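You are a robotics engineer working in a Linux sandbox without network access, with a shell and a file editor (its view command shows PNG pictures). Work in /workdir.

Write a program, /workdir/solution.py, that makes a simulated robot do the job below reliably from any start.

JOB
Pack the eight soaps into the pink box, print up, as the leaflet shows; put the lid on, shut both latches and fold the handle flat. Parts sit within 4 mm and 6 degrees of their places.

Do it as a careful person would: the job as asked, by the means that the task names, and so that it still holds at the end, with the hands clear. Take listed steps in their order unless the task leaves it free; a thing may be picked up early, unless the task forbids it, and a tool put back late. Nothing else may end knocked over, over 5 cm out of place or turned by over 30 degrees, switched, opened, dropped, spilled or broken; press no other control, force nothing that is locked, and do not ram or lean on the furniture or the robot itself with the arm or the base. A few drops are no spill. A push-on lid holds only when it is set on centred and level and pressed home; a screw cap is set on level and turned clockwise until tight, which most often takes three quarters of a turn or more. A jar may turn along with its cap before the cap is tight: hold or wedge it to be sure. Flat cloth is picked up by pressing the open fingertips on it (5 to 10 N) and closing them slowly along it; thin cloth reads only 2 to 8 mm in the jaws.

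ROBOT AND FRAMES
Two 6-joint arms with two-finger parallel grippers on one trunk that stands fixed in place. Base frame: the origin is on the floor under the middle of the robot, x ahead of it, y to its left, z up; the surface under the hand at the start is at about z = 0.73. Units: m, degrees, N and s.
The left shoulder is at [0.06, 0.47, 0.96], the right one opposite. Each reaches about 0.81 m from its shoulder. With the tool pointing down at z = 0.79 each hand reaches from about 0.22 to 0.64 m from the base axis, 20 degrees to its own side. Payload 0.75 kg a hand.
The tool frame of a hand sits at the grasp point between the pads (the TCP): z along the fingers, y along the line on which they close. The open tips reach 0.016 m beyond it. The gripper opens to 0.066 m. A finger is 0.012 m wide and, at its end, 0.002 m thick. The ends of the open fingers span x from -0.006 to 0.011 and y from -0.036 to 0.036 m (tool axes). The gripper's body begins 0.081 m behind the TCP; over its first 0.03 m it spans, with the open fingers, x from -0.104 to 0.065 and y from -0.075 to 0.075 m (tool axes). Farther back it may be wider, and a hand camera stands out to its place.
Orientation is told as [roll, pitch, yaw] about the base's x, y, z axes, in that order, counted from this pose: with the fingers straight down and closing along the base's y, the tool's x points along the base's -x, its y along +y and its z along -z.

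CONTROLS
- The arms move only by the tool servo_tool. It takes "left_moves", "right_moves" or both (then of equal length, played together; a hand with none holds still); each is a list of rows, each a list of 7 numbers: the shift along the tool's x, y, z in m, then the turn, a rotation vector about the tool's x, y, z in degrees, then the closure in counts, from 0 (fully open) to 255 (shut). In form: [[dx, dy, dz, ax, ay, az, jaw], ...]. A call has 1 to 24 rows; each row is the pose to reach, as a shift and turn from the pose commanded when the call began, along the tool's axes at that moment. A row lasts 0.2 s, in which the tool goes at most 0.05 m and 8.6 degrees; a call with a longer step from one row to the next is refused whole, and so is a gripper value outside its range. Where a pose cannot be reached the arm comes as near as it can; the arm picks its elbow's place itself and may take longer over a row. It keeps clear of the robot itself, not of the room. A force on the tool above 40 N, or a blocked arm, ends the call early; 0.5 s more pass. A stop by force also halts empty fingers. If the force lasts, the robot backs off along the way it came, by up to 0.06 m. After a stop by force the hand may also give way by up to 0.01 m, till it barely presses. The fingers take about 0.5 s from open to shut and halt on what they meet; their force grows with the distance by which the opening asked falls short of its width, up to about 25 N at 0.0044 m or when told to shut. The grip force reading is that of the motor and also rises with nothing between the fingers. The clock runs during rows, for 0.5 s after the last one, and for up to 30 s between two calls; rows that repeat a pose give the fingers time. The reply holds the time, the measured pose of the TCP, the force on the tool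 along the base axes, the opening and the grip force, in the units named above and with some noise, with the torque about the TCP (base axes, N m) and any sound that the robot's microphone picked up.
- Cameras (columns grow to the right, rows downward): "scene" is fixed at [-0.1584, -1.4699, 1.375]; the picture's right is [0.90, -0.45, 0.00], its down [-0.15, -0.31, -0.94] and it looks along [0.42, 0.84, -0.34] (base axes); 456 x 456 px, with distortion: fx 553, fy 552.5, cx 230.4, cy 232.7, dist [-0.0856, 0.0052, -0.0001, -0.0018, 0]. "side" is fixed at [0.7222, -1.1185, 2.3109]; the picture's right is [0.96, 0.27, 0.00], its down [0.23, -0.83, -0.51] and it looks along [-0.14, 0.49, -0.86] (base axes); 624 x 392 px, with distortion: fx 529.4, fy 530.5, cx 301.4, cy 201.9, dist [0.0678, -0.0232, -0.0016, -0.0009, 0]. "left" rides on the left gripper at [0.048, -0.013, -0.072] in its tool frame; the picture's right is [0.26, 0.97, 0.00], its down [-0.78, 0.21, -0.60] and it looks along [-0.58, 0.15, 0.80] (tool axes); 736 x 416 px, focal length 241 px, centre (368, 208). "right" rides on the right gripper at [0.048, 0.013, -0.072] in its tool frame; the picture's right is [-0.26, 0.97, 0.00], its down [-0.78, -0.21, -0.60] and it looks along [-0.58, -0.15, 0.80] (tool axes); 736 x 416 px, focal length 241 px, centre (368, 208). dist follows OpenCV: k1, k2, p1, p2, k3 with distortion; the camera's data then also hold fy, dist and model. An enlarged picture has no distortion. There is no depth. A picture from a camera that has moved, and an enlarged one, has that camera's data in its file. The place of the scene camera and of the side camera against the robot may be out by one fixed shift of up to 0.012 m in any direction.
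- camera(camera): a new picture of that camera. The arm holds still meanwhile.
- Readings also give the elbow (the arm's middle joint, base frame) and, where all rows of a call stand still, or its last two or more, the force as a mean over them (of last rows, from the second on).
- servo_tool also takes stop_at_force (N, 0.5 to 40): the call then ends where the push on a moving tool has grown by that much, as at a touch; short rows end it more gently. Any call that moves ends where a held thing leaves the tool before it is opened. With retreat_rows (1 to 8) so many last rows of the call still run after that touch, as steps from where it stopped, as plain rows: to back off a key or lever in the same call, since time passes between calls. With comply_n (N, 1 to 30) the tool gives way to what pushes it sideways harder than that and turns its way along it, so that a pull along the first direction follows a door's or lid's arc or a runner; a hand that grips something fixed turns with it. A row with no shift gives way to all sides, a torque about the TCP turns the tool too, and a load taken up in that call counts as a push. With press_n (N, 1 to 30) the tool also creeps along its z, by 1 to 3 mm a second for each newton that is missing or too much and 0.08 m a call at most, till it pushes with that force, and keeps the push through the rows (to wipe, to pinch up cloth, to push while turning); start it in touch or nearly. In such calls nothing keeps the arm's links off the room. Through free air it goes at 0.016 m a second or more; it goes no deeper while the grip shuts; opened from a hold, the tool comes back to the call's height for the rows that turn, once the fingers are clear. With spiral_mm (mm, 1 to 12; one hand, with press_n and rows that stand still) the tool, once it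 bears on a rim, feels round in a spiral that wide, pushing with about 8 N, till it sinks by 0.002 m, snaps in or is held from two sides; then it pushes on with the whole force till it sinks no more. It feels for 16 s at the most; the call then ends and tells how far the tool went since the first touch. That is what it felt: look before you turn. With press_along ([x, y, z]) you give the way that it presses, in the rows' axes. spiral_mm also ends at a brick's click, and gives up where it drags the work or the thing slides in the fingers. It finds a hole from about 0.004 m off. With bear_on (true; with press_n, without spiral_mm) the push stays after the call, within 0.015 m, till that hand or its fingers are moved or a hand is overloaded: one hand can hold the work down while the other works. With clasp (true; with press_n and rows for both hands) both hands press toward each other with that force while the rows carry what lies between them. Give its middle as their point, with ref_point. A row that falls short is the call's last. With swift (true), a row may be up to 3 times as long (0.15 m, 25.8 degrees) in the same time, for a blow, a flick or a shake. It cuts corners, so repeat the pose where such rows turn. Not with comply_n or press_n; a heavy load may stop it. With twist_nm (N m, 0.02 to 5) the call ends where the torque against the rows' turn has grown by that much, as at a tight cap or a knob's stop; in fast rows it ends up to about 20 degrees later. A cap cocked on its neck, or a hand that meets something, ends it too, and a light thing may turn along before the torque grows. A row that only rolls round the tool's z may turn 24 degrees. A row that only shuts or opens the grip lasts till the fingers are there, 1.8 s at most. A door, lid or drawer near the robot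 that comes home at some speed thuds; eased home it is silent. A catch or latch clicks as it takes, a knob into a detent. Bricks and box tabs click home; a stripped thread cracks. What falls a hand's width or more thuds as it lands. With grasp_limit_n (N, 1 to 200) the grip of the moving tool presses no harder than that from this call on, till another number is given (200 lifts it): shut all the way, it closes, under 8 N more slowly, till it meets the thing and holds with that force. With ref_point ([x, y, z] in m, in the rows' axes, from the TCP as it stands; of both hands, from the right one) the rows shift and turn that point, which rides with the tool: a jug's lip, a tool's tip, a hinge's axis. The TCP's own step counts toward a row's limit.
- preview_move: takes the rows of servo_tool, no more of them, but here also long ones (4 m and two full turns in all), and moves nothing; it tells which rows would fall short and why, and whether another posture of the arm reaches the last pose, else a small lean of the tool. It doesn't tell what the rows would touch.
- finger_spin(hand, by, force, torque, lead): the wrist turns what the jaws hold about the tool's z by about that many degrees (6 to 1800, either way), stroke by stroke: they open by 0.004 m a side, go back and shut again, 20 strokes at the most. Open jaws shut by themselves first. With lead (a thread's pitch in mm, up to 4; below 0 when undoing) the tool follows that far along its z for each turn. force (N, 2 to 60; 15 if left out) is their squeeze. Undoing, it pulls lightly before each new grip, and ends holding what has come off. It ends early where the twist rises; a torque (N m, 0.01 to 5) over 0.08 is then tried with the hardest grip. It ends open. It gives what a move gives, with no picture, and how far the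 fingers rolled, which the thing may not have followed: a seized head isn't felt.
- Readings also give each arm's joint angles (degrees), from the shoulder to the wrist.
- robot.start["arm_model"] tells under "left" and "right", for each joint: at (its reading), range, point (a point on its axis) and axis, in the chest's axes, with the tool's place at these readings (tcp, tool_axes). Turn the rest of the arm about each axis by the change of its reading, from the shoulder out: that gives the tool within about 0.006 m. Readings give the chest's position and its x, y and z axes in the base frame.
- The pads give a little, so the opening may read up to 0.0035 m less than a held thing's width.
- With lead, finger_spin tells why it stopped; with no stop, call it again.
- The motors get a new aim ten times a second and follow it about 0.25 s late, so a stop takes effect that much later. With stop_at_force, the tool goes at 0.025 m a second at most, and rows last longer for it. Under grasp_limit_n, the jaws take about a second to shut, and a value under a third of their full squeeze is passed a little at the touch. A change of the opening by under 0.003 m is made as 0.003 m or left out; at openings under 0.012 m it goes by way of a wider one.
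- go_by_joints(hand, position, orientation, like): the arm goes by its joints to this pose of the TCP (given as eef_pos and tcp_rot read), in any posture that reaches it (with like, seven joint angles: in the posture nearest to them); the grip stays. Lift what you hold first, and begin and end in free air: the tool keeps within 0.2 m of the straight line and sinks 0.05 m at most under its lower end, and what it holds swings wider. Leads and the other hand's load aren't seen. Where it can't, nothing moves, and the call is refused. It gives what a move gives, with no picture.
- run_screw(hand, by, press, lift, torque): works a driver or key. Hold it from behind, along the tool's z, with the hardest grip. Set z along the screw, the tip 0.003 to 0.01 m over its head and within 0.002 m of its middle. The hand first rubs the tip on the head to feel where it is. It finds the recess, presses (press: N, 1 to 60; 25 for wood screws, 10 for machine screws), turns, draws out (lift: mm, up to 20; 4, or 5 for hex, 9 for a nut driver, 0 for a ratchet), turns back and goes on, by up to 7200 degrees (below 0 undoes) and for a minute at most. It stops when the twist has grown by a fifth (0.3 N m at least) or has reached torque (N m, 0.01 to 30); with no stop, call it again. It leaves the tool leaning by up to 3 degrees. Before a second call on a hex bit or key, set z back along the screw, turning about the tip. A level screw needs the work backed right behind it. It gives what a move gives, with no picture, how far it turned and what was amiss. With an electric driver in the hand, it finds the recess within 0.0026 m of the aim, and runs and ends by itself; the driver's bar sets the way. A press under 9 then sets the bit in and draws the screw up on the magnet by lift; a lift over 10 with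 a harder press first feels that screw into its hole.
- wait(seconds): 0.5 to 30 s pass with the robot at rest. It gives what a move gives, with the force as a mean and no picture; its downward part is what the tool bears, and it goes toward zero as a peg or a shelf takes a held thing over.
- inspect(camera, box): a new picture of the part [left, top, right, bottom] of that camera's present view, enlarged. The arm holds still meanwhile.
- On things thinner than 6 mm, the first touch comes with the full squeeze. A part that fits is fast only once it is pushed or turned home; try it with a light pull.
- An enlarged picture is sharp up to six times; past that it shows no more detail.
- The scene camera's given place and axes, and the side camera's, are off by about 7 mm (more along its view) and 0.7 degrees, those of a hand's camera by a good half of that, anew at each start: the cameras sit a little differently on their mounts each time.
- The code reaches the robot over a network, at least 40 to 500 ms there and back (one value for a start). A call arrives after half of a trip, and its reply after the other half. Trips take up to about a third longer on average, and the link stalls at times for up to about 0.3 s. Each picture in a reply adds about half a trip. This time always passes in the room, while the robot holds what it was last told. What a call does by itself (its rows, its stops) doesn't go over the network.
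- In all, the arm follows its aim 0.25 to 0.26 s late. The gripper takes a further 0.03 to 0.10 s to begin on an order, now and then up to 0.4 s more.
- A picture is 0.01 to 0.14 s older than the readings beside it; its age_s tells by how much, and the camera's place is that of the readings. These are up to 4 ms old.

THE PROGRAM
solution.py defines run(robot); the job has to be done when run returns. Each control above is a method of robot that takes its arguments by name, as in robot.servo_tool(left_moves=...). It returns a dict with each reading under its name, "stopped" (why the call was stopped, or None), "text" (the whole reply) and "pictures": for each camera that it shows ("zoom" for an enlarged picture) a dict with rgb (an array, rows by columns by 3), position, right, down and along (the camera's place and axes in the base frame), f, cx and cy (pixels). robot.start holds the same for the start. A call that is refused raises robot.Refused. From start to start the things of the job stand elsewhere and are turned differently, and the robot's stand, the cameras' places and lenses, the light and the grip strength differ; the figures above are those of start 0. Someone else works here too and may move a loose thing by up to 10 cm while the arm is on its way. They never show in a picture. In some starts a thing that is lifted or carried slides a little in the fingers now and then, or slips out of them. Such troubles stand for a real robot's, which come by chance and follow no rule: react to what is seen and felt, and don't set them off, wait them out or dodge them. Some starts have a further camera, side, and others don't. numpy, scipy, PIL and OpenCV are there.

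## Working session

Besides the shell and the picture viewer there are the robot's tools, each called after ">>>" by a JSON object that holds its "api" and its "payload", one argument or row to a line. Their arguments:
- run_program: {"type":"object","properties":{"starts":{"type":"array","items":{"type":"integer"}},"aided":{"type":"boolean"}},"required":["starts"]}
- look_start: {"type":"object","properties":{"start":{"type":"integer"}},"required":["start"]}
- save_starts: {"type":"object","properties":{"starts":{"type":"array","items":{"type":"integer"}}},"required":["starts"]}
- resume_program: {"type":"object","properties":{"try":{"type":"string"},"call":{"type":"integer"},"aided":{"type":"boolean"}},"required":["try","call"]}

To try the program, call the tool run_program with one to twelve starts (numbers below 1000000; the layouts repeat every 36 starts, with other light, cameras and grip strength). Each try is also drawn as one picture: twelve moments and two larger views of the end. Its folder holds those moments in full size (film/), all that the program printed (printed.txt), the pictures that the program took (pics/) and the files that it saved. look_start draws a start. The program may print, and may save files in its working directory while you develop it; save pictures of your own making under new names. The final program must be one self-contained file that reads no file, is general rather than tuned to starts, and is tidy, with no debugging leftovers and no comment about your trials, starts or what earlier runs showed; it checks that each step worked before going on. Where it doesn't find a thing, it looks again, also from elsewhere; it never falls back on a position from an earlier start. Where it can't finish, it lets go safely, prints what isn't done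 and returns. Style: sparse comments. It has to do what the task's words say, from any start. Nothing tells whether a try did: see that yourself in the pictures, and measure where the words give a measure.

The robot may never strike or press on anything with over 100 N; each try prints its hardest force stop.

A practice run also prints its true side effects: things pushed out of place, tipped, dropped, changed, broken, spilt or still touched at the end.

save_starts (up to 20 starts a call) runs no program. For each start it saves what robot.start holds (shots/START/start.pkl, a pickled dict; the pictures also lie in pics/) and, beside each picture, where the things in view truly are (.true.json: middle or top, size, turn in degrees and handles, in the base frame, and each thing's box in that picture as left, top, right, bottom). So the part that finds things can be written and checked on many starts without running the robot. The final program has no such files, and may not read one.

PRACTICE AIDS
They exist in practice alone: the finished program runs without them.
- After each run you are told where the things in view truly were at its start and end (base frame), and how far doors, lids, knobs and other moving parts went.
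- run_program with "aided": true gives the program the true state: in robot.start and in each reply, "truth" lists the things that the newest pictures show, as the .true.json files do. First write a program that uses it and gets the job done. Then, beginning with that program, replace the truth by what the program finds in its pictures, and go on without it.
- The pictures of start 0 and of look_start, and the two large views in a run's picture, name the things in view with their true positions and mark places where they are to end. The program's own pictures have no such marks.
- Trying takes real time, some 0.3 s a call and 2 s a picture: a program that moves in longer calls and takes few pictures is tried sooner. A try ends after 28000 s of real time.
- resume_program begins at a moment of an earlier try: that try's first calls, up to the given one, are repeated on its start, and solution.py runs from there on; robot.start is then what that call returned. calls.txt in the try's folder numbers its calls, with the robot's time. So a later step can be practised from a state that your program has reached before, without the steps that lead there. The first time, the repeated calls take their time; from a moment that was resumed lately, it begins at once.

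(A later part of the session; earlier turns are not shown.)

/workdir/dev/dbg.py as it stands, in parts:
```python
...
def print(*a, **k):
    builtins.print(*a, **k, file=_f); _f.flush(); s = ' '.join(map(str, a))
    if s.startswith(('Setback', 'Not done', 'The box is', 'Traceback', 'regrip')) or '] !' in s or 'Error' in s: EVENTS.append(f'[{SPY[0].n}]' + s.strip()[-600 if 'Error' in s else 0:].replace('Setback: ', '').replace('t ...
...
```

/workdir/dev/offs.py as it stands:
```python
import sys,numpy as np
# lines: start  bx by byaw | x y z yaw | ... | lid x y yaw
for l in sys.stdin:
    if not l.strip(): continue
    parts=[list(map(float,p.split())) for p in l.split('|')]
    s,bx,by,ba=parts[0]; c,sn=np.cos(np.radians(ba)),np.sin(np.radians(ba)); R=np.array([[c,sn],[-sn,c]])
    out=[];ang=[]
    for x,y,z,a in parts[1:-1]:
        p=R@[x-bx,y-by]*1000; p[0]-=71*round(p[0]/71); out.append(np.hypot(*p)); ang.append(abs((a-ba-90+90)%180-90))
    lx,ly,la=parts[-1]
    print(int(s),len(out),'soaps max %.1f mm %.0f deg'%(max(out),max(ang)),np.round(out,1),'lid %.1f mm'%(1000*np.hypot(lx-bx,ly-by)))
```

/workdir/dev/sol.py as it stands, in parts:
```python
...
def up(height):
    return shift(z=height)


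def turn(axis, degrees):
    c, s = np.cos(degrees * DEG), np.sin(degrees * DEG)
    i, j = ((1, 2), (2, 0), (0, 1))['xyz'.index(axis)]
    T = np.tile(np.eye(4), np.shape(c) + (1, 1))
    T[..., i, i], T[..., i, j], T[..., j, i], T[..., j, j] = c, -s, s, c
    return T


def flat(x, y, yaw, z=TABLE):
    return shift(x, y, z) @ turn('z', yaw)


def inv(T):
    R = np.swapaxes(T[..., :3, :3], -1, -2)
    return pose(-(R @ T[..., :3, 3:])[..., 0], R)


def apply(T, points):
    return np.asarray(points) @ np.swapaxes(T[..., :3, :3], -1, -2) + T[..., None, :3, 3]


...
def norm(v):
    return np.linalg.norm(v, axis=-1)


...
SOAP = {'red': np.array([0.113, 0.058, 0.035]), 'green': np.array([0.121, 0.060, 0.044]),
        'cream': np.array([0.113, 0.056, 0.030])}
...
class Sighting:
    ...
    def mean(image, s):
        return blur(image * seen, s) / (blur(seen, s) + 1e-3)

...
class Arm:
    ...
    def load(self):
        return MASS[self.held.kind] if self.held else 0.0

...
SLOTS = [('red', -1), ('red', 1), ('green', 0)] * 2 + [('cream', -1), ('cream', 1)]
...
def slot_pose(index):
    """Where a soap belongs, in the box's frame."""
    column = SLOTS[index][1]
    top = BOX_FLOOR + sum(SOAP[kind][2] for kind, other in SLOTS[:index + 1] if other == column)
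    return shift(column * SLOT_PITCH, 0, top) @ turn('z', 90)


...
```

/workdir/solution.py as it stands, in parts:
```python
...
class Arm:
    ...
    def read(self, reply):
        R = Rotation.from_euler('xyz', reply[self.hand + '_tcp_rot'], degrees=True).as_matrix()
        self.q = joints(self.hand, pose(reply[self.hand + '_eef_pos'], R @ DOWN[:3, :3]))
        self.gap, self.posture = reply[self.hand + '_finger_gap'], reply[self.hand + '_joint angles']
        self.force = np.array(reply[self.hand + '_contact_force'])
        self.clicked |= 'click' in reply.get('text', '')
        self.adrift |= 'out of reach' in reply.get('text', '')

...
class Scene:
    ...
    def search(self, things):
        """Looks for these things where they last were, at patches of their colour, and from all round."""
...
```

>>> {"api": "run_program", "payload": {
  "starts": [1118,1121,1124,1127,1130,1133,1136,1139,1142,1145,1148,1151]
}}

```text
start 1118: the program ran to its end; ended at 944 s after 618 calls; force stops 0; side effects: none; picture: runs/043_start1118/film.png
truly, at the start (base frame, m): storage box middle [0.499, -0.145, 0.805], turned -91.0 degrees; soap pack middle [0.331, 0.215, 0.747], turned -85.0 degrees; soap pack middle [0.342, 0.06, 0.747], turned 88.0 degrees; soap pack middle [0.634, 0.251, 0.745], turned -95.0 degrees; soap pack middle [0.336, -0.162, 0.752], turned 99.0 degrees; soap pack middle [0.535, 0.267, 0.752], turned -90.0 degrees; soap pack middle [0.458, 0.117, 0.747], turned -74.0 degrees; soap pack middle [0.597, 0.101, 0.747], turned -60.0 degrees; soap pack middle [0.448, 0.318, 0.745], turned 82.0 degrees; soap box lid middle [0.504, -0.517, 0.741], turned 29.0 degrees; pink box right latch middle [0.497, -0.301, 0.841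], turned to 168.0 degrees (shut 0.0, open 168.0)
truly, at the end (base frame, m): storage box middle [0.499, -0.223, 0.805], turned -91.0 degrees; soap pack middle [0.498, -0.293, 0.785], turned -2.0 degrees; soap pack middle [0.498, -0.293, 0.75], turned -2.0 degrees; soap pack middle [0.502, -0.152, 0.818], turned 179.0 degrees; soap pack middle [0.499, -0.224, 0.799], turned -1.0 degrees; soap pack middle [0.5, -0.222, 0.755], turned 179.0 degrees; soap pack middle [0.501, -0.152, 0.785], turned 179.0 degrees; soap pack middle [0.498, -0.294, 0.818], turned -1.0 degrees; soap box lid middle [0.498, -0.224, 0.88], turned 88.0 degrees; pink box right latch middle [0.495, -0.386, 0.87], turned to 0.0 degrees (shut 0.0, open 168.0); soap lid carry handle middle [0.523, -0.224, 0.887], turned to -0.0 degrees (shut 0.0, open 90.0)
truly, parts that move: pink box right latch turns from 0 (shut) to 168 (open) degrees: 168 at the start, 0 to 168 on the way, 0 at the end; soap lid carry handle turns from 0 (shut) to 90 (open) degrees: 90 at the start, -0 to 92 on the way, -0 at the end; pink box left latch turns from 0 (shut) to 168 (open) degrees: 168 at the start, -0 to 168 on the way, 0 at the end
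Setback: the box lies elsewhere
Setback: stopped in row 8 (right hand): the held thing left the tool; the commanded pose is now the measured one
The box is packed and shut.

start 1121: the program ran to its end; ended at 1070 s after 693 calls; force stops 0; side effects: none; picture: runs/043_start1121/film.png
truly, at the start (base frame, m): storage box middle [0.554, -0.239, 0.805], turned 174.0 degrees; soap pack middle [0.293, 0.264, 0.747], turned -95.0 degrees; soap pack middle [0.485, -0.03, 0.747], turned 153.0 degrees; soap pack middle [0.585, 0.118, 0.745], turned -106.0 degrees; soap pack middle [0.321, -0.08, 0.752], turned -99.0 degrees; soap pack middle [0.468, 0.205, 0.752], turned -90.0 degrees; soap pack middle [0.378, 0.105, 0.747], turned -90.0 degrees; soap pack middle [0.278, 0.083, 0.747], turned 81.0 degrees; soap pack middle [0.383, 0.286, 0.745], turned -91.0 degrees; soap box lid middle [0.427, -0.563, 0.741], turned 174.0 degrees; pink box right latch middle [0.399, -0.223, 0.841], turned to 168.0 degrees (shut 0.0, open 168.0)
truly, at the end (base frame, m): storage box middle [0.481, -0.267, 0.805], turned -83.0 degrees; soap pack middle [0.473, -0.194, 0.785], turned 6.0 degrees; soap pack middle [0.489, -0.336, 0.785], turned 7.0 degrees; soap pack middle [0.488, -0.336, 0.818], turned -173.0 degrees; soap pack middle [0.481, -0.266, 0.755], turned 7.0 degrees; soap pack middle [0.479, -0.268, 0.799], turned 8.0 degrees; soap pack middle [0.489, -0.338, 0.75], turned -172.0 degrees; soap pack middle [0.474, -0.195, 0.75], turned 7.0 degrees; soap pack middle [0.473, -0.197, 0.818], turned 7.0 degrees; soap box lid middle [0.482, -0.268, 0.88], turned -83.0 degrees; pink box right latch middle [0.5, -0.429, 0.87], turned to 0.0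 degrees (shut 0.0, open 168.0); soap lid carry handle middle [0.457, -0.271, 0.887], turned to -0.0 degrees (shut 0.0, open 90.0)
truly, parts that move: pink box right latch turns from 0 (shut) to 168 (open) degrees: 168 at the start, 0 to 168 on the way, 0 at the end; soap lid carry handle turns from 0 (shut) to 90 (open) degrees: 90 at the start, -0 to 90 on the way, -0 at the end; pink box left latch turns from 0 (shut) to 168 (open) degrees: 167.9 at the start, -0 to 167.9 on the way, 0 at the end
Setback: stopped in row 8 (left hand): the held thing left the tool; the commanded pose is now the measured one
Setback: a finger landed on the red soap
Setback: stopped in row 5 (left hand): the held thing left the tool; the commanded pose is now the measured one
Setback: a latch has not shut
The box is packed and shut.

start 1124: the program ran to its end; ended at 1119 s after 648 calls; force stops 0; side effects: none; picture: runs/043_start1124/film.png
truly, at the start (base frame, m): storage box middle [0.428, -0.265, 0.805], turned -95.0 degrees; soap pack middle [0.286, 0.204, 0.747], turned -72.0 degrees; soap pack middle [0.547, -0.012, 0.747], turned 169.0 degrees; soap pack middle [0.595, 0.177, 0.745], turned -91.0 degrees; soap pack middle [0.264, -0.014, 0.752], turned -96.0 degrees; soap pack middle [0.474, 0.204, 0.752], turned -102.0 degrees; soap pack middle [0.389, 0.01, 0.747], turned -153.0 degrees; soap pack middle [0.61, -0.31, 0.747], turned 89.0 degrees; soap pack middle [0.375, 0.168, 0.745], turned -89.0 degrees; soap box lid middle [0.512, -0.666, 0.741], turned 172.0 degrees; pink box left latch middle [0.442, -0.11, 0.841], turned to 168.0 degrees (shut 0.0, open 168.0); pink box right latch middle [0.414, -0.42, 0.841], turned to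 168.0 degrees (shut 0.0, open 168.0)
truly, at the end (base frame, m): storage box middle [0.437, -0.269, 0.805], turned -96.0 degrees; soap pack middle [0.443, -0.198, 0.75], turned -5.0 degrees; soap pack middle [0.444, -0.198, 0.785], turned -6.0 degrees; soap pack middle [0.444, -0.199, 0.818], turned 175.0 degrees; soap pack middle [0.436, -0.269, 0.755], turned 175.0 degrees; soap pack middle [0.437, -0.269, 0.799], turned -5.0 degrees; soap pack middle [0.431, -0.341, 0.75], turned 174.0 degrees; soap pack middle [0.43, -0.339, 0.785], turned -6.0 degrees; soap pack middle [0.43, -0.339, 0.818], turned -6.0 degrees; soap box lid middle [0.437, -0.27, 0.88], turned -96.0 degrees; pink box right latch middle [0.421, -0.431, 0.87], turned to 0.0 degrees (shut 0.0, open 168.0); soap lid carry handle middle [0.412, -0.268, 0.887], turned to -0.0 degrees (shut 0.0, open 90.0)
truly, parts that move: pink box left latch turns from 0 (shut) to 168 (open) degrees: 168 at the start, 0 to 168 on the way, 0 at the end; pink box right latch turns from 0 (shut) to 168 (open) degrees: 168 at the start, 0 to 168 on the way, 0 at the end; soap lid carry handle turns from 0 (shut) to 90 (open) degrees: 90 at the start, -0 to 92 on the way, -0 at the end
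Setback: a latch has not shut
The box is packed and shut.

start 1127: the program ran to its end; ended at 1360 s after 733 calls; force stops 0; side effects: none; picture: runs/043_start1127/film.png
truly, at the start (base frame, m): storage box middle [0.622, -0.324, 0.805], turned -167.0 degrees; soap pack middle [0.386, 0.2, 0.747], turned 65.0 degrees; soap pack middle [0.601, -0.091, 0.747], turned -89.0 degrees; soap pack middle [0.695, 0.166, 0.745], turned -107.0 degrees; soap pack middle [0.389, -0.134, 0.752], turned 81.0 degrees; soap pack middle [0.586, 0.184, 0.752], turned -88.0 degrees; soap pack middle [0.51, -0.058, 0.747], turned -85.0 degrees; soap pack middle [0.68, -0.099, 0.747], turned 94.0 degrees; soap pack middle [0.5, 0.09, 0.745], turned -81.0 degrees; soap box lid middle [0.578, -0.658, 0.741], turned -93.0 degrees; pink box right latch middle [0.47, -0.358, 0.841], turned to 168.0 degrees (shut 0.0, open 168.0)
truly, at the end (base frame, m): storage box middle [0.421, -0.279, 0.805], turned 98.0 degrees; soap pack middle [0.412, -0.208, 0.785], turned 7.0 degrees; soap pack middle [0.43, -0.351, 0.75], turned -171.0 degrees; soap pack middle [0.431, -0.349, 0.818], turned 8.0 degrees; soap pack middle [0.421, -0.279, 0.755], turned 8.0 degrees; soap pack middle [0.42, -0.278, 0.799], turned -172.0 degrees; soap pack middle [0.412, -0.207, 0.75], turned 8.0 degrees; soap pack middle [0.431, -0.35, 0.785], turned 7.0 degrees; soap pack middle [0.412, -0.209, 0.818], turned 8.0 degrees; soap box lid middle [0.421, -0.28, 0.88], turned -82.0 degrees; soap lid carry handle middle [0.396, -0.283, 0.887], turned to -0.0 degrees (shut 0.0, open 90.0)
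truly, parts that move: pink box right latch turns from 0 (shut) to 168 (open) degrees: 168 at the start, 0 to 168 on the way, 0 at the end; soap lid carry handle turns from 0 (shut) to 90 (open) degrees: 90 at the start, -0 to 92 on the way, -0 at the end; pink box left latch turns from 0 (shut) to 168 (open) degrees: 167.9 at the start, -0 to 168 on the way, 0 at the end
Setback: the red soap lies elsewhere
The box is packed and shut.

start 1130: the program ran to its end; ended at 1126 s after 589 calls; force stops 0; side effects: none; picture: runs/043_start1130/film.png
truly, at the start (base frame, m): storage box middle [0.411, -0.313, 0.805], turned 177.0 degrees; soap pack middle [0.232, 0.173, 0.747], turned -94.0 degrees; soap pack middle [0.426, 0.032, 0.747], turned -81.0 degrees; soap pack middle [0.531, 0.154, 0.745], turned -87.0 degrees; soap pack middle [0.23, 0.017, 0.752], turned -80.0 degrees; soap pack middle [0.434, 0.193, 0.752], turned 89.0 degrees; soap pack middle [0.442, -0.114, 0.747], turned -119.0 degrees; soap pack middle [0.548, -0.041, 0.747], turned 92.0 degrees; soap pack middle [0.327, 0.141, 0.745], turned -92.0 degrees; soap box lid middle [0.49, -0.62, 0.741], turned 149.0 degrees; pink box right latch middle [0.255, -0.306, 0.841], turned to 168.0 degrees (shut 0.0, open 168.0); leaflet middle [0.717, 0.164, 0.863], turned -93.0 degrees
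truly, at the end (base frame, m): storage box middle [0.411, -0.289, 0.805], turned 97.0 degrees; soap pack middle [0.401, -0.22, 0.785], turned -173.0 degrees; soap pack middle [0.418, -0.36, 0.818], turned -173.0 degrees; soap pack middle [0.41, -0.29, 0.799], turned 7.0 degrees; soap pack middle [0.411, -0.29, 0.755], turned 7.0 degrees; soap pack middle [0.402, -0.219, 0.75], turned 7.0 degrees; soap pack middle [0.419, -0.358, 0.75], turned 5.0 degrees; soap pack middle [0.403, -0.22, 0.818], turned 8.0 degrees; soap box lid middle [0.411, -0.29, 0.88], turned -83.0 degrees; pink box left latch middle [0.431, -0.451, 0.87], turned to 0.0 degrees (shut 0.0, open 168.0); soap lid carry handle middle [0.387, -0.294, 0.887], turned to -0.0 degrees (shut 0.0, open 90.0)
truly, parts that move: pink box right latch turns from 0 (shut) to 168 (open) degrees: 168 at the start, 0 to 168 on the way, 0 at the end; soap lid carry handle turns from 0 (shut) to 90 (open) degrees: 90 at the start, -0 to 90 on the way, -0 at the end; pink box left latch turns from 0 (shut) to 168 (open) degrees: 168 at the start, 0 to 168 on the way, 0 at the end
The box is packed and shut.

start 1133: the program ran to its end; ended at 937 s after 600 calls; force stops 0; side effects: none; picture: runs/043_start1133/film.png
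truly, at the start (base frame, m): storage box middle [0.435, -0.258, 0.805], turned 8.0 degrees; soap pack middle [0.235, 0.229, 0.747], turned -96.0 degrees; soap pack middle [0.436, 0.046, 0.747], turned -85.0 degrees; soap pack middle [0.56, -0.071, 0.745], turned 10.0 degrees; soap pack middle [0.245, 0.04, 0.752], turned -95.0 degrees; soap pack middle [0.515, 0.23, 0.752], turned 63.0 degrees; soap pack middle [0.33, 0.065, 0.747], turned -91.0 degrees; soap pack middle [0.534, 0.047, 0.747], turned -111.0 degrees; soap pack middle [0.381, 0.238, 0.745], turned 0.0 degrees; soap box lid middle [0.439, -0.608, 0.741], turned -143.0 degrees; pink box left latch middle [0.281, -0.281, 0.841], turned to 168.0 degrees (shut 0.0, open 168.0)
truly, at the end (base frame, m): storage box middle [0.432, -0.258, 0.805], turned -90.0 degrees; soap pack middle [0.432, -0.329, 0.785], turned -180.0 degrees; soap pack middle [0.43, -0.186, 0.75], turned 0.0 degrees; soap pack middle [0.433, -0.188, 0.818], turned 0.0 degrees; soap pack middle [0.432, -0.259, 0.755], turned 1.0 degrees; soap pack middle [0.432, -0.259, 0.799], turned 0.0 degrees; soap pack middle [0.434, -0.332, 0.75], turned -180.0 degrees; soap pack middle [0.431, -0.189, 0.785], turned -179.0 degrees; soap pack middle [0.434, -0.328, 0.818], turned 1.0 degrees; soap box lid middle [0.432, -0.259, 0.88], turned -90.0 degrees; pink box right latch middle [0.433, -0.421, 0.87], turned to 0.0 degrees (shut 0.0, open 168.0); soap lid carry handle middle [0.407, -0.259, 0.887], turned to -0.0 degrees (shut 0.0, open 90.0)
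truly, parts that move: pink box left latch turns from 0 (shut) to 168 (open) degrees: 168 at the start, 0 to 168 on the way, 0 at the end; soap lid carry handle turns from 0 (shut) to 90 (open) degrees: 90 at the start, -0 to 92 on the way, -0 at the end; pink box right latch turns from 0 (shut) to 168 (open) degrees: 168 at the start, 0 to 168 on the way, 0 at the end
Setback: the box is not where it was
Setback: stopped in row 9 (right hand): the held thing left the tool; the commanded pose is now the measured one
Setback: stopped in row 8 (left hand): the held thing left the tool; the commanded pose is now the measured one
The box is packed and shut.

start 1136: the program ran to its end; ended at 1111 s after 690 calls; force stops 0; side effects: none; picture: runs/043_start1136/film.png
truly, at the start (base frame, m): storage box middle [0.433, -0.252, 0.805], turned -154.0 degrees; soap pack middle [0.24, 0.259, 0.747], turned -120.0 degrees; soap pack middle [0.414, 0.066, 0.747], turned -88.0 degrees; soap pack middle [0.517, 0.194, 0.745], turned -102.0 degrees; soap pack middle [0.243, 0.035, 0.752], turned 88.0 degrees; soap pack middle [0.422, 0.214, 0.752], turned -87.0 degrees; soap pack middle [0.327, 0.039, 0.747], turned -92.0 degrees; soap pack middle [0.527, 0.06, 0.747], turned -153.0 degrees; soap pack middle [0.336, 0.205, 0.745], turned -91.0 degrees; soap box lid middle [0.401, -0.593, 0.741], turned 30.0 degrees; pink box right latch middle [0.293, -0.32, 0.841], turned to 168.0 degrees (shut 0.0, open 168.0)
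truly, at the end (base frame, m): storage box middle [0.429, -0.245, 0.805], turned 99.0 degrees; soap pack middle [0.441, -0.316, 0.785], turned -171.0 degrees; soap pack middle [0.419, -0.176, 0.75], turned 7.0 degrees; soap pack middle [0.42, -0.175, 0.818], turned 9.0 degrees; soap pack middle [0.429, -0.245, 0.755], turned -170.0 degrees; soap pack middle [0.429, -0.245, 0.799], turned -171.0 degrees; soap pack middle [0.44, -0.315, 0.75], turned -171.0 degrees; soap pack middle [0.418, -0.175, 0.785], turned 8.0 degrees; soap pack middle [0.441, -0.315, 0.818], turned 9.0 degrees; soap box lid middle [0.428, -0.246, 0.88], turned 99.0 degrees; pink box left latch middle [0.455, -0.406, 0.87], turned to 0.0 degrees (shut 0.0, open 168.0); soap lid carry handle middle [0.452, -0.242, 0.887], turned to -0.0 degrees (shut 0.0, open 90.0)
truly, parts that move: pink box right latch turns from 0 (shut) to 168 (open) degrees: 168 at the start, -0 to 168 on the way, 0 at the end; soap lid carry handle turns from 0 (shut) to 90 (open) degrees: 90 at the start, -0 to 92 on the way, -0 at the end; pink box left latch turns from 0 (shut) to 168 (open) degrees: 168 at the start, 0 to 168 on the way, 0 at the end
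Setback: a latch has not shut
The box is packed and shut.

start 1139: the program ran to its end; ended at 877 s after 559 calls; force stops 0; side effects: none; picture: runs/043_start1139/film.png
truly, at the start (base frame, m): storage box middle [0.444, -0.248, 0.805], turned 81.0 degrees; soap pack middle [0.353, 0.242, 0.747], turned 100.0 degrees; soap pack middle [0.572, 0.023, 0.747], turned -41.0 degrees; soap pack middle [0.63, 0.168, 0.745], turned -95.0 degrees; soap pack middle [0.327, 0.03, 0.752], turned -89.0 degrees; soap pack middle [0.525, 0.197, 0.752], turned -89.0 degrees; soap pack middle [0.44, 0.004, 0.747], turned -92.0 degrees; soap pack middle [0.643, -0.161, 0.747], turned 98.0 degrees; soap pack middle [0.436, 0.155, 0.745], turned -91.0 degrees; soap box lid middle [0.67, -0.545, 0.741], turned 1.0 degrees; pink box left latch middle [0.42, -0.402, 0.841], turned to 168.0 degrees (shut 0.0, open 168.0)
truly, at the end (base frame, m): storage box middle [0.395, -0.29, 0.805], turned 106.0 degrees; soap pack middle [0.377, -0.222, 0.75], turned -166.0 degrees; soap pack middle [0.415, -0.358, 0.785], turned -164.0 degrees; soap pack middle [0.376, -0.222, 0.818], turned -165.0 degrees; soap pack middle [0.396, -0.29, 0.755], turned -164.0 degrees; soap pack middle [0.395, -0.29, 0.799], turned 16.0 degrees; soap pack middle [0.415, -0.36, 0.75], turned -164.0 degrees; soap pack middle [0.376, -0.221, 0.785], turned -164.0 degrees; soap pack middle [0.415, -0.357, 0.818], turned 16.0 degrees; soap box lid middle [0.394, -0.289, 0.88], turned 105.0 degrees; pink box left latch middle [0.439, -0.447, 0.87], turned to 0.0 degrees (shut 0.0, open 168.0); soap lid carry handle middle [0.418, -0.282, 0.887], turned to -0.0 degrees (shut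 0.0, open 90.0)
truly, parts that move: pink box left latch turns from 0 (shut) to 168 (open) degrees: 168 at the start, -0 to 168 on the way, 0 at the end; soap lid carry handle turns from 0 (shut) to 90 (open) degrees: 90 at the start, -0 to 92 on the way, -0 at the end; pink box right latch turns from 0 (shut) to 168 (open) degrees: 168 at the start, 0 to 168 on the way, 0 at the end
The box is packed and shut.

start 1142: the program ran to its end; ended at 1023 s after 667 calls; force stops 0; side effects: none; picture: runs/043_start1142/film.png
truly, at the start (base frame, m): storage box middle [0.563, -0.29, 0.805], turned -8.0 degrees; soap pack middle [0.276, 0.189, 0.747], turned -87.0 degrees; soap pack middle [0.485, -0.074, 0.747], turned 100.0 degrees; soap pack middle [0.581, 0.186, 0.745], turned -117.0 degrees; soap pack middle [0.311, -0.275, 0.752], turned 136.0 degrees; soap pack middle [0.432, 0.105, 0.752], turned -75.0 degrees; soap pack middle [0.345, -0.045, 0.747], turned -7.0 degrees; soap pack middle [0.588, 0.012, 0.747], turned 107.0 degrees; soap pack middle [0.371, 0.257, 0.745], turned 71.0 degrees; soap box lid middle [0.476, -0.641, 0.741], turned -38.0 degrees; pink box left latch middle [0.408, -0.27, 0.841], turned to 168.0 degrees (shut 0.0, open 168.0)
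truly, at the end (base frame, m): storage box middle [0.497, -0.26, 0.805], turned -82.0 degrees; soap pack middle [0.488, -0.191, 0.785], turned -172.0 degrees; soap pack middle [0.508, -0.331, 0.75], turned 8.0 degrees; soap pack middle [0.507, -0.33, 0.818], turned -172.0 degrees; soap pack middle [0.498, -0.259, 0.755], turned -172.0 degrees; soap pack middle [0.498, -0.261, 0.799], turned 8.0 degrees; soap pack middle [0.489, -0.189, 0.75], turned 7.0 degrees; soap pack middle [0.506, -0.331, 0.785], turned 7.0 degrees; soap pack middle [0.488, -0.19, 0.818], turned -173.0 degrees; soap box lid middle [0.498, -0.26, 0.88], turned 98.0 degrees; pink box right latch middle [0.52, -0.422, 0.87], turned to 0.0 degrees (shut 0.0, open 168.0); soap lid carry handle middle [0.523, -0.256, 0.887], turned to -0.0 degrees (shut 0.0, open 90.0)
truly, parts that move: pink box left latch turns from 0 (shut) to 168 (open) degrees: 168 at the start, -0 to 168 on the way, 0 at the end; soap lid carry handle turns from 0 (shut) to 90 (open) degrees: 90 at the start, -0 to 92 on the way, -0 at the end; pink box right latch turns from 0 (shut) to 168 (open) degrees: 167.9 at the start, 0 to 168 on the way, 0 at the end
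Setback: not found: cream soap
Setback: stopped in row 9 (right hand): the held thing left the tool; the commanded pose is now the measured one
Setback: the cream soap is not where it was
The box is packed and shut.

start 1145: the program ran to its end; ended at 901 s after 610 calls; force stops 0; side effects: none; picture: runs/043_start1145/film.png
truly, at the start (base frame, m): storage box middle [0.484, -0.252, 0.805], turned 166.0 degrees; soap pack middle [0.296, 0.254, 0.747], turned -93.0 degrees; soap pack middle [0.468, 0.023, 0.747], turned -92.0 degrees; soap pack middle [0.594, 0.188, 0.745], turned -87.0 degrees; soap pack middle [0.272, 0.041, 0.752], turned -93.0 degrees; soap pack middle [0.48, 0.191, 0.752], turned -85.0 degrees; soap pack middle [0.363, 0.05, 0.747], turned -78.0 degrees; soap pack middle [0.563, 0.047, 0.747], turned -74.0 degrees; soap pack middle [0.388, 0.217, 0.745], turned -79.0 degrees; soap box lid middle [0.445, -0.557, 0.741], turned 19.0 degrees; pink box right latch middle [0.333, -0.214, 0.841], turned to 168.0 degrees (shut 0.0, open 168.0); pink box left latch middle [0.635, -0.291, 0.841], turned to 168.0 degrees (shut 0.0, open 168.0); soap lid carry handle middle [0.445, -0.556, 0.773], turned to 90.0 degrees (shut 0.0, open 90.0)
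truly, at the end (base frame, m): storage box middle [0.407, -0.264, 0.805], turned -84.0 degrees; soap pack middle [0.415, -0.334, 0.75], turned 6.0 degrees; soap pack middle [0.4, -0.195, 0.785], turned -174.0 degrees; soap pack middle [0.415, -0.334, 0.818], turned -174.0 degrees; soap pack middle [0.408, -0.264, 0.755], turned -174.0 degrees; soap pack middle [0.407, -0.264, 0.799], turned -173.0 degrees; soap pack middle [0.401, -0.196, 0.75], turned -175.0 degrees; soap pack middle [0.416, -0.335, 0.785], turned -174.0 degrees; soap pack middle [0.401, -0.194, 0.818], turned -174.0 degrees; soap box lid middle [0.407, -0.263, 0.88], turned 96.0 degrees; pink box right latch middle [0.425, -0.427, 0.87], turned to 0.0 degrees (shut 0.0, open 168.0); soap lid carry handle middle [0.432, -0.26, 0.887], turned to -0.0 degrees (shut 0.0, open 90.0)
truly, parts that move: pink box right latch turns from 0 (shut) to 168 (open) degrees: 168 at the start, 0 to 168 on the way, 0 at the end; pink box left latch turns from 0 (shut) to 168 (open) degrees: 168 at the start, -0 to 168 on the way, 0 at the end; soap lid carry handle turns from 0 (shut) to 90 (open) degrees: 90 at the start, -0 to 92 on the way, -0 at the end
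Setback: stopped in row 5 (left hand): the held thing left the tool; the commanded pose is now the measured one
The box is packed and shut.

start 1148: the program ran to its end; ended at 889 s after 586 calls; force stops 0; side effects: none; picture: runs/043_start1148/film.png
truly, at the start (base frame, m): storage box middle [0.555, -0.303, 0.805], turned 46.0 degrees; soap pack middle [0.305, 0.222, 0.747], turned -94.0 degrees; soap pack middle [0.486, 0.036, 0.747], turned -92.0 degrees; soap pack middle [0.59, 0.228, 0.745], turned 109.0 degrees; soap pack middle [0.295, -0.048, 0.752], turned -76.0 degrees; soap pack middle [0.47, 0.175, 0.752], turned -92.0 degrees; soap pack middle [0.392, -0.009, 0.747], turned -97.0 degrees; soap pack middle [0.616, -0.006, 0.747], turned -83.0 degrees; soap pack middle [0.392, 0.152, 0.745], turned -86.0 degrees; soap box lid middle [0.443, -0.609, 0.741], turned 3.0 degrees; pink box left latch middle [0.446, -0.414, 0.841], turned to 168.0 degrees (shut 0.0, open 168.0); soap lid carry handle middle [0.443, -0.609, 0.773], turned to 90.0 degrees (shut 0.0, open 90.0)
truly, at the end (base frame, m): storage box middle [0.449, -0.281, 0.805], turned 96.0 degrees; soap pack middle [0.456, -0.35, 0.785], turned -174.0 degrees; soap pack middle [0.443, -0.21, 0.75], turned -173.0 degrees; soap pack middle [0.442, -0.211, 0.818], turned 7.0 degrees; soap pack middle [0.449, -0.28, 0.755], turned 7.0 degrees; soap pack middle [0.449, -0.281, 0.799], turned -173.0 degrees; soap pack middle [0.458, -0.351, 0.75], turned -174.0 degrees; soap pack middle [0.441, -0.211, 0.785], turned -175.0 degrees; soap pack middle [0.457, -0.35, 0.818], turned 6.0 degrees; soap box lid middle [0.448, -0.281, 0.88], turned 96.0 degrees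; pink box left latch middle [0.467, -0.443, 0.87], turned to 0.0 degrees (shut 0.0, open 168.0); soap lid carry handle middle [0.473, -0.278, 0.887], turned to -0.0 degrees (shut 0.0, open 90.0)
truly, parts that move: pink box left latch turns from 0 (shut) to 168 (open) degrees: 168 at the start, -0 to 168 on the way, 0 at the end; soap lid carry handle turns from 0 (shut) to 90 (open) degrees: 90 at the start, -0 to 92 on the way, -0 at the end; pink box right latch turns from 0 (shut) to 168 (open) degrees: 168 at the start, -0 to 168 on the way, 0 at the end
Setback: the red soap lies elsewhere
The box is packed and shut.

start 1151: the program ran to its end; ended at 1002 s after 577 calls; force stops 0; side effects: none; picture: runs/043_start1151/film.png
truly, at the start (base frame, m): storage box middle [0.325, -0.233, 0.805], turned -88.0 degrees; soap pack middle [0.229, 0.176, 0.747], turned -91.0 degrees; soap pack middle [0.373, 0.046, 0.747], turned 91.0 degrees; soap pack middle [0.547, 0.309, 0.745], turned -118.0 degrees; soap pack middle [0.255, 0.033, 0.752], turned 81.0 degrees; soap pack middle [0.429, 0.271, 0.752], turned -105.0 degrees; soap pack middle [0.567, -0.188, 0.747], turned 92.0 degrees; soap pack middle [0.502, 0.001, 0.747], turned -101.0 degrees; soap pack middle [0.31, 0.176, 0.745], turned -91.0 degrees; soap box lid middle [0.426, -0.59, 0.741], turned -176.0 degrees; pink box left latch middle [0.321, -0.077, 0.841], turned to 168.0 degrees (shut 0.0, open 168.0); pink box right latch middle [0.329, -0.389, 0.841], turned to 168.0 degrees (shut 0.0, open 168.0)
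truly, at the end (base frame, m): storage box middle [0.418, -0.266, 0.805], turned -84.0 degrees; soap pack middle [0.426, -0.34, 0.785], turned -174.0 degrees; soap pack middle [0.425, -0.338, 0.75], turned 6.0 degrees; soap pack middle [0.425, -0.338, 0.818], turned -174.0 degrees; soap pack middle [0.418, -0.268, 0.755], turned 6.0 degrees; soap pack middle [0.417, -0.268, 0.799], turned 6.0 degrees; soap pack middle [0.412, -0.196, 0.75], turned 5.0 degrees; soap pack middle [0.412, -0.197, 0.785], turned -174.0 degrees; soap pack middle [0.411, -0.197, 0.818], turned 6.0 degrees; soap box lid middle [0.419, -0.266, 0.88], turned -84.0 degrees; pink box right latch middle [0.435, -0.429, 0.87], turned to 0.0 degrees (shut 0.0, open 168.0); soap lid carry handle middle [0.394, -0.269, 0.887], turned to -0.0 degrees (shut 0.0, open 90.0)
truly, parts that move: pink box left latch turns from 0 (shut) to 168 (open) degrees: 168 at the start, 0 to 168 on the way, 0 at the end; pink box right latch turns from 0 (shut) to 168 (open) degrees: 168 at the start, -0 to 168 on the way, 0 at the end; soap lid carry handle turns from 0 (shut) to 90 (open) degrees: 90 at the start, -0 to 92 on the way, -0 at the end
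The box is packed and shut.
```

```bash
cd /workdir/dev && python offs.py <<'EOF'
1118 .499 -.223 -91|.498 -.293 0 -2|.498 -.293 0 -2|.502 -.152 0 179|.499 -.224 0 -1|.5 -.222 0 179|.501 -.152 0 179|.498 -.294 0 -1|.498 -.224 88
1121 .481 -.267 -83|.473 -.194 0 6|.489 -.336 0 7|.488 -.336 0 -173|.481 -.266 0 7|.479 -.268 0 8|.489 -.338 0 -172|.474 -.195 0 7|.473 -.197 0 7|.482 -.268 -83
1124 .437 -.269 -96|.443 -.198 0 -5|.444 -.198 0 -6|.444 -.199 0 175|.436 -.269 0 175|.437 -.269 0 -5|.431 -.341 0 174|.43 -.339 0 -6|.43 -.339 0 -6|.437 -.27 -96
1127 .421 -.279 98|.412 -.208 0 7|.43 -.351 0 -171|.431 -.349 0 8|.421 -.279 0 8|.42 -.278 0 -172|.412 -.207 0 8|.431 -.35 0 7|.412 -.209 0 8|.421 -.28 -82
1130 .411 -.289 97|.401 -.22 0 -173|.418 -.36 0 -173|.41 -.29 0 7|.411 -.29 0 7|.402 -.219 0 7|.419 -.358 0 5|.403 -.22 0 8|.411 -.29 -83
1133 .432 -.258 -90|.432 -.329 0 -180|.43 -.186 0 0|.433 -.188 0 0|.432 -.259 0 1|.432 -.259 0 0|.434 -.332 0 -180|.431 -.189 0 -179|.434 -.328 0 1|.432 -.259 -90
1136 .429 -.245 99|.441 -.316 0 -171|.419 -.176 0 7|.42 -.175 0 9|.429 -.245 0 -170|.429 -.245 0 -171|.44 -.315 0 -171|.418 -.175 0 8|.441 -.315 0 9|.428 -.246 99
1139 .395 -.29 106|.377 -.222 0 -166|.415 -.358 0 -164|.376 -.222 0 -165|.396 -.29 0 -164|.395 -.29 0 16|.415 -.36 0 -164|.376 -.221 0 -164|.415 -.357 0 16|.394 -.289 105
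1142 .497 -.26 -82|.488 -.191 0 -172|.508 -.331 0 8|.507 -.33 0 -172|.498 -.259 0 -172|.498 -.261 0 8|.489 -.189 0 7|.506 -.331 0 7|.488 -.19 0 -173|.498 -.26 98
1145 .407 -.264 -84|.415 -.334 0 6|.4 -.195 0 -174|.415 -.334 0 -174|.408 -.264 0 -174|.407 -.264 0 -173|.401 -.196 0 -175|.416 -.335 0 -174|.401 -.194 0 -174|.407 -.263 96
1148 .449 -.281 96|.456 -.35 0 -174|.443 -.21 0 -173|.442 -.211 0 7|.449 -.28 0 7|.449 -.281 0 -173|.458 -.351 0 -174|.441 -.211 0 -175|.457 -.35 0 6|.448 -.281 96
1151 .418 -.266 -84|.426 -.34 0 -174|.425 -.338 0 6|.425 -.338 0 -174|.418 -.268 0 6|.417 -.268 0 6|.412 -.196 0 5|.412 -.197 0 -174|.411 -.197 0 6|.419 -.266 -84
EOF
head -c 1500 ../runs/043_start1142/calls.txt | head -5; grep -c . ../runs/043_start1142/calls.txt
```

```text
1118 7 soaps max 1.8 mm 1 deg [1.  1.  1.8 1.  1.4 0.8 0.2] lid 1.4 mm
1121 8 soaps max 2.6 mm 1 deg [2.6 1.6 2.2 1.  2.2 0.8 2.3 0.8] lid 1.4 mm
1124 8 soaps max 2.0 mm 1 deg [1.5 0.6 0.7 1.  0.  2.  0.7 0.7] lid 1.0 mm
1127 8 soaps max 1.9 mm 1 deg [1.1 1.9 0.3 0.  1.4 1.9 0.7 0.9] lid 1.0 mm
1130 7 soaps max 2.0 mm 2 deg [2.  1.7 1.4 1.  0.6 1.6 1.6] lid 1.0 mm
1133 8 soaps max 3.6 mm 1 deg [0.  2.2 1.4 1.  1.  3.6 2.2 2.2] lid 1.0 mm
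1136 8 soaps max 2.1 mm 2 deg [1.2 1.6 2.1 0.  0.  0.2 0.2 0.9] lid 1.4 mm
1139 8 soaps max 1.8 mm 2 deg [1.6 0.5 0.6 1.  0.  1.8 0.9 1.3] lid 1.4 mm
1142 8 soaps max 2.0 mm 1 deg [1.6 1.3 0.3 1.4 1.4 2.  1.1 0.9] lid 1.0 mm
1145 8 soaps max 3.0 mm 1 deg [0.8 1.7 0.8 1.  0.  3.  1.6 1.5] lid 1.0 mm
1148 8 soaps max 1.7 mm 1 deg [1.7 1.5 0.7 1.  0.  1.7 0.8 1.7] lid 1.0 mm
1151 8 soaps max 3.4 mm 1 deg [3.4 1.5 1.5 2.  2.2 1.5 2.1 1.7] lid 1.0 mm
1 3.4 s servo_tool
2 5.3 s servo_tool
3 6.7 s servo_tool
4 6.8 s camera
5 8.3 s servo_tool
667
```

View /workdir/runs/043_start1142/film.png

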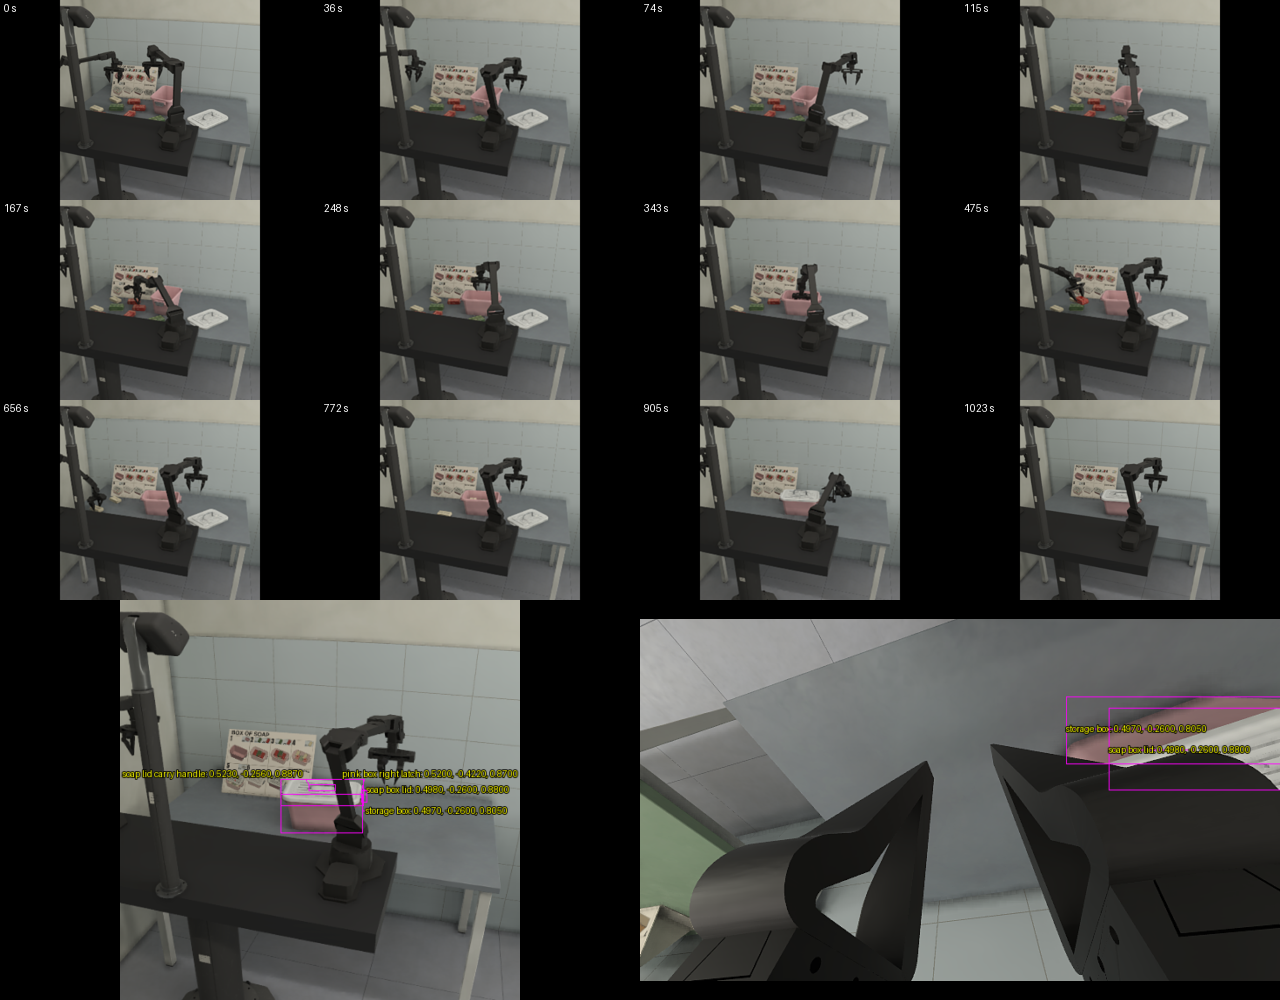

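```bash
cd /workdir/dev && cat > t92.py <<'EOF'
# per soap: estimated vs true offset over time, in the box frame (x along the box toward robot's left, y)
import pickle,sys,glob
from sol import *
np.set_printoptions(suppress=True, precision=1, linewidth=190)
rows=[]
for d in sorted(sum((glob.glob(f'/workdir/runs/{r}_start*') for r in sys.argv[1:]),[])):
    LOG=pickle.load(open(d+'/log.pkl','rb')); hist={i:[] for i in range(8)}
    for l in LOG:
        tr=l.get('truth') or []
        b=[t for t in tr if t['name']=='storage box']
        if not b or 'seen' not in l: continue
        B=flat(*b[0]['centre'][:2],b[0]['yaw']); E=l['poses'][0][1]
        B=B@turn('z',180*((inv(B)@E)[0,0]<0)); sg=1 if E[1,0]>0 else -1
        for i in range(8):
            S=slot_pose(i); c=(S@up(-SOAP[SLOTS[i][0]][2]/2))[:3,3]
            t=[apply(inv(B),[t['centre']])[0]-c for t in tr if t['name']=='soap pack']
            t=[o for o in t if norm(o)<0.008 and abs(o[2])<0.0012]
            e=[((inv(E)@T)[:3,3]-S[:3,3],k) for k,(kind,T,known) in enumerate(l['poses']) if kind==SLOTS[i][0]]
            e=[(o,k) for o,k in e if norm(o)<0.008]
            if t and e: hist[i].append((l['n'],e[0][0][:2]*1000*sg,t[0][:2]*1000*sg,any(s[0]==e[0][1] for s in l['seen']),l['load'],sg*SLOTS[i][1]))
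    for i in range(8):
        h=hist[i]
        if not h: continue
        seen=[x for x in h if x[3]]
        if not seen: continue
        last=seen[-1]; after=np.array([x[2] for x in h if x[0]>=last[0]])
        rows.append((i,last[5],*last[1],*last[2],*after.mean(0),*h[-1][2]))
        if norm(after.mean(0))>2.2: print(d[-12:],i,'col',last[5],'last seen',last[0],'est',last[1],'true then',last[2],'mean after',after.mean(0),'final',h[-1][2])
rows=np.array(rows)
for i in range(8):
  for col in (-1,0,1):
    m=rows[(rows[:,0]==i)&(rows[:,1]==col)]
    if len(m): print(i,'col',col,len(m),'est',m[:,2:4].mean(0),m[:,2:4].std(0),'| true-est',(m[:,6:8]-m[:,2:4]).mean(0),(m[:,6:8]-m[:,2:4]).std(0),'| final-then',(m[:,8:10]-m[:,4:6]).mean(0),(m[:,8:10]-m[:,4:6]).std(0))
EOF
python t92.py 029 035 037 040
```

```text
029_start218 3 col -1 last seen 449 est [2.1 0.9] true then [2.4 0.6] mean after [2.4 0.5] final [2.5 0.3]
029_start219 6 col 1 last seen 429 est [-1.1 -0.9] true then [-1.4 -1.9] mean after [-1.5 -1.9] final [-1.6 -1.7]
029_start222 0 col 1 last seen 189 est [ 2.9 -0.7] true then [ 3.  -0.7] mean after [ 2.2 -0.7] final [ 3.  -0.7]
029_start222 3 col 1 last seen 342 est [-2.7  0.8] true then [-4.   0.2] mean after [-3.9  0.2] final [-3.   0.2]
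029_start223 0 col 1 last seen 238 est [-2.5  0.3] true then [-3.6 -0. ] mean after [-3.5  0. ] final [-2.6 -0.1]
029_start223 6 col 1 last seen 495 est [-1.8 -0.9] true then [-2.7 -1.1] mean after [-2.6 -1.2] final [-1.8 -1.2]
029_start224 0 col -1 last seen 142 est [-1.5 -0.9] true then [-2.2 -0.4] mean after [-2.2 -0.5] final [-2.2 -0.4]
029_start224 1 col 1 last seen 183 est [-1.8  1.3] true then [-2.8  0.9] mean after [-2.7  0.9] final [-1.8  1. ]
029_start226 0 col 1 last seen 199 est [-2.2 -1.9] true then [-2.5 -1.5] mean after [-2.5 -1.5] final [-1.7 -1.5]
029_start226 1 col -1 last seen 246 est [-1.5  1.7] true then [-2.4  2.2] mean after [-2.3  2.2] final [-1.4  2.1]
029_start226 6 col 1 last seen 427 est [-2.2 -0.9] true then [-3.5 -1.4] mean after [-3.1 -1.2] final [-2.7 -1.3]
035_start237 4 col -1 last seen 399 est [ 0.7 -1.3] true then [ 1.  -2.3] mean after [ 0.8 -2.1] final [ 1.  -1.1]
035_start238 0 col 1 last seen 377 est [-0.4 -2.2] true then [ 0.3 -2.9] mean after [ 0.2 -2.9] final [ 0.2 -2.7]
035_start243 0 col 1 last seen 228 est [-2.4 -0. ] true then [-3.  -1.2] mean after [-3.  -1.1] final [-3.  -0.2]
035_start271 3 col -1 last seen 400 est [ 1.3 -0.6] true then [ 2.3 -0.4] mean after [ 2.2 -0.5] final [ 1.3 -1.5]
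035_start283 6 col 1 last seen 478 est [-2.1  0.6] true then [-2.3  0.4] mean after [-2.2  0.7] final [-2.1  1.4]
037_start290 4 col 1 last seen 518 est [ 0.2 -1.7] true then [-0.7 -2.8] mean after [-0.5 -2.4] final [-0.7 -1.6]
037_start290 7 col 1 last seen 544 est [-0.7 -1.4] true then [-1.7 -2.7] mean after [-1.4 -2.2] final [-1.7 -1.5]
037_start292 0 col 1 last seen 160 est [-2.1 -1.1] true then [-2.1 -0.7] mean after [-2.1 -0.7] final [-2.1 -0.7]
037_start298 0 col 1 last seen 230 est [-1.8 -0.8] true then [-2.5 -1.5] mean after [-2.5 -1.5] final [-1.7 -1.5]
037_start302 6 col 1 last seen 478 est [-1.3 -0.6] true then [-2.3 -0.8] mean after [-2.3 -0.9] final [-2.5 -1.5]
040_start409 7 col -1 last seen 494 est [ 0.5 -1.9] true then [ 0.8 -2. ] mean after [ 0.7 -2.2] final [ 0.9 -3.3]
0 col -1 10 est [-0.5  0.2] [0.8 0.7] | true-est [0.2 0.1] [0.4 0.3] | final-then [-0.2 -0.4] [0.4 0.7]
0 col 1 37 est [-0.1 -0.4] [1.2 1. ] | true-est [-0.3 -0. ] [0.4 0.5] | final-then [ 0.2 -0. ] [0.6 0.7]
1 col -1 37 est [-0.6  0.1] [0.8 0.7] | true-est [ 0.1 -0.2] [0.5 0.4] | final-then [-0. -0.] [0.6 0.7]
1 col 1 10 est [ 0.5 -0.2] [0.9 0.8] | true-est [-0.1 -0.1] [0.4 0.7] | final-then [-0.3  0.3] [0.7 0.9]
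2 col 0 47 est [-0.1  0.3] [0.7 0.6] | true-est [-0.2 -0. ] [0.3 0.3] | final-then [0. 0.] [0.6 0.5]
3 col -1 10 est [0.5 0.3] [1.  0.7] | true-est [ 0.3 -0.1] [0.3 0.3] | final-then [-0.1 -0.2] [0.6 0.6]
3 col 1 37 est [-0.5  0.2] [0.8 0.6] | true-est [-0.3 -0. ] [0.3 0.4] | final-then [0.2 0. ] [0.6 0.6]
4 col -1 37 est [0.2 0.3] [0.7 0.6] | true-est [-0.1 -0.2] [0.4 0.5] | final-then [ 0.2 -0. ] [0.6 0.7]
4 col 1 10 est [-0.1 -0.4] [0.7 0.6] | true-est [-0.3 -0. ] [0.4 0.6] | final-then [-0.3  0.3] [0.5 1. ]
5 col 0 47 est [0.  0.4] [0.5 0.4] | true-est [-0.3 -0. ] [0.3 0.2] | final-then [-0.  0.] [0.6 0.5]
6 col -1 10 est [ 0.4 -0.2] [0.5 0.6] | true-est [-0. -0.] [0.4 0.3] | final-then [ 0.2 -0.4] [0.6 0.6]
6 col 1 37 est [-0.7 -0.5] [0.7 0.5] | true-est [-0.3 -0.1] [0.3 0.4] | final-then [0.1 0.1] [0.5 0.8]
7 col -1 37 est [ 0.3 -0.3] [0.5 0.6] | true-est [-0.  -0.1] [0.4 0.4] | final-then [0.3 0. ] [0.6 0.7]
7 col 1 10 est [-0.4 -0.6] [0.5 0.8] | true-est [-0.4  0. ] [0.3 0.4] | final-then [-0.1  0.5] [0.2 0.7]
```

```bash
cd /workdir && python - <<'EOF'
import glob,re
for f in sorted(glob.glob('runs/*/log.txt')):
    L=open(f).read().split('\n'); held=None; out=[]
    for i,l in enumerate(L):
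        m=re.search(r'tip in (\w+)',l)
        if m: held=m.group(1)
        if l.startswith('gap'): held='lid' if float(l.split()[1])<0.02 else 'soap'
        if l.startswith('Setback') and ('left the tool' in l or 'slipped' in l) and held=='lid': out.append(i)
    if out: print(f,out,[l[:60] for l in L if l.startswith(('Not done','The box is'))])
EOF
python - <<'EOF'
import ast,re
s=open('/workdir/solution.py').read(); t=ast.parse(s)
names=set()
for n in ast.walk(t):
    if isinstance(n,(ast.FunctionDef,ast.ClassDef)): names.add(n.name)
for n in t.body:
    if isinstance(n,ast.Assign):
        for x in ast.walk(n):
            if isinstance(x,ast.Name) and isinstance(x.ctx,ast.Store): names.add(x.id)
print('unused:',[n for n in names if len(re.findall(r'\b'+n+r'\b',s))<2])
print('prints:',[l.strip() for l in s.split('\n') if 'print(' in l and not 'print(view' in l])
print('comment lines',sum(l.strip().startswith('#') for l in s.split('\n')), 'open/load:',re.findall(r'\bopen\(|pickle|truth|np\.load|imread',s))
EOF
```

```text
unused: ['run']
prints: ["print('Setback:', setback)", "print('Not done: ' + ', '.join(left) if left else 'The box is packed and shut.')"]
comment lines 43 open/load: []
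```

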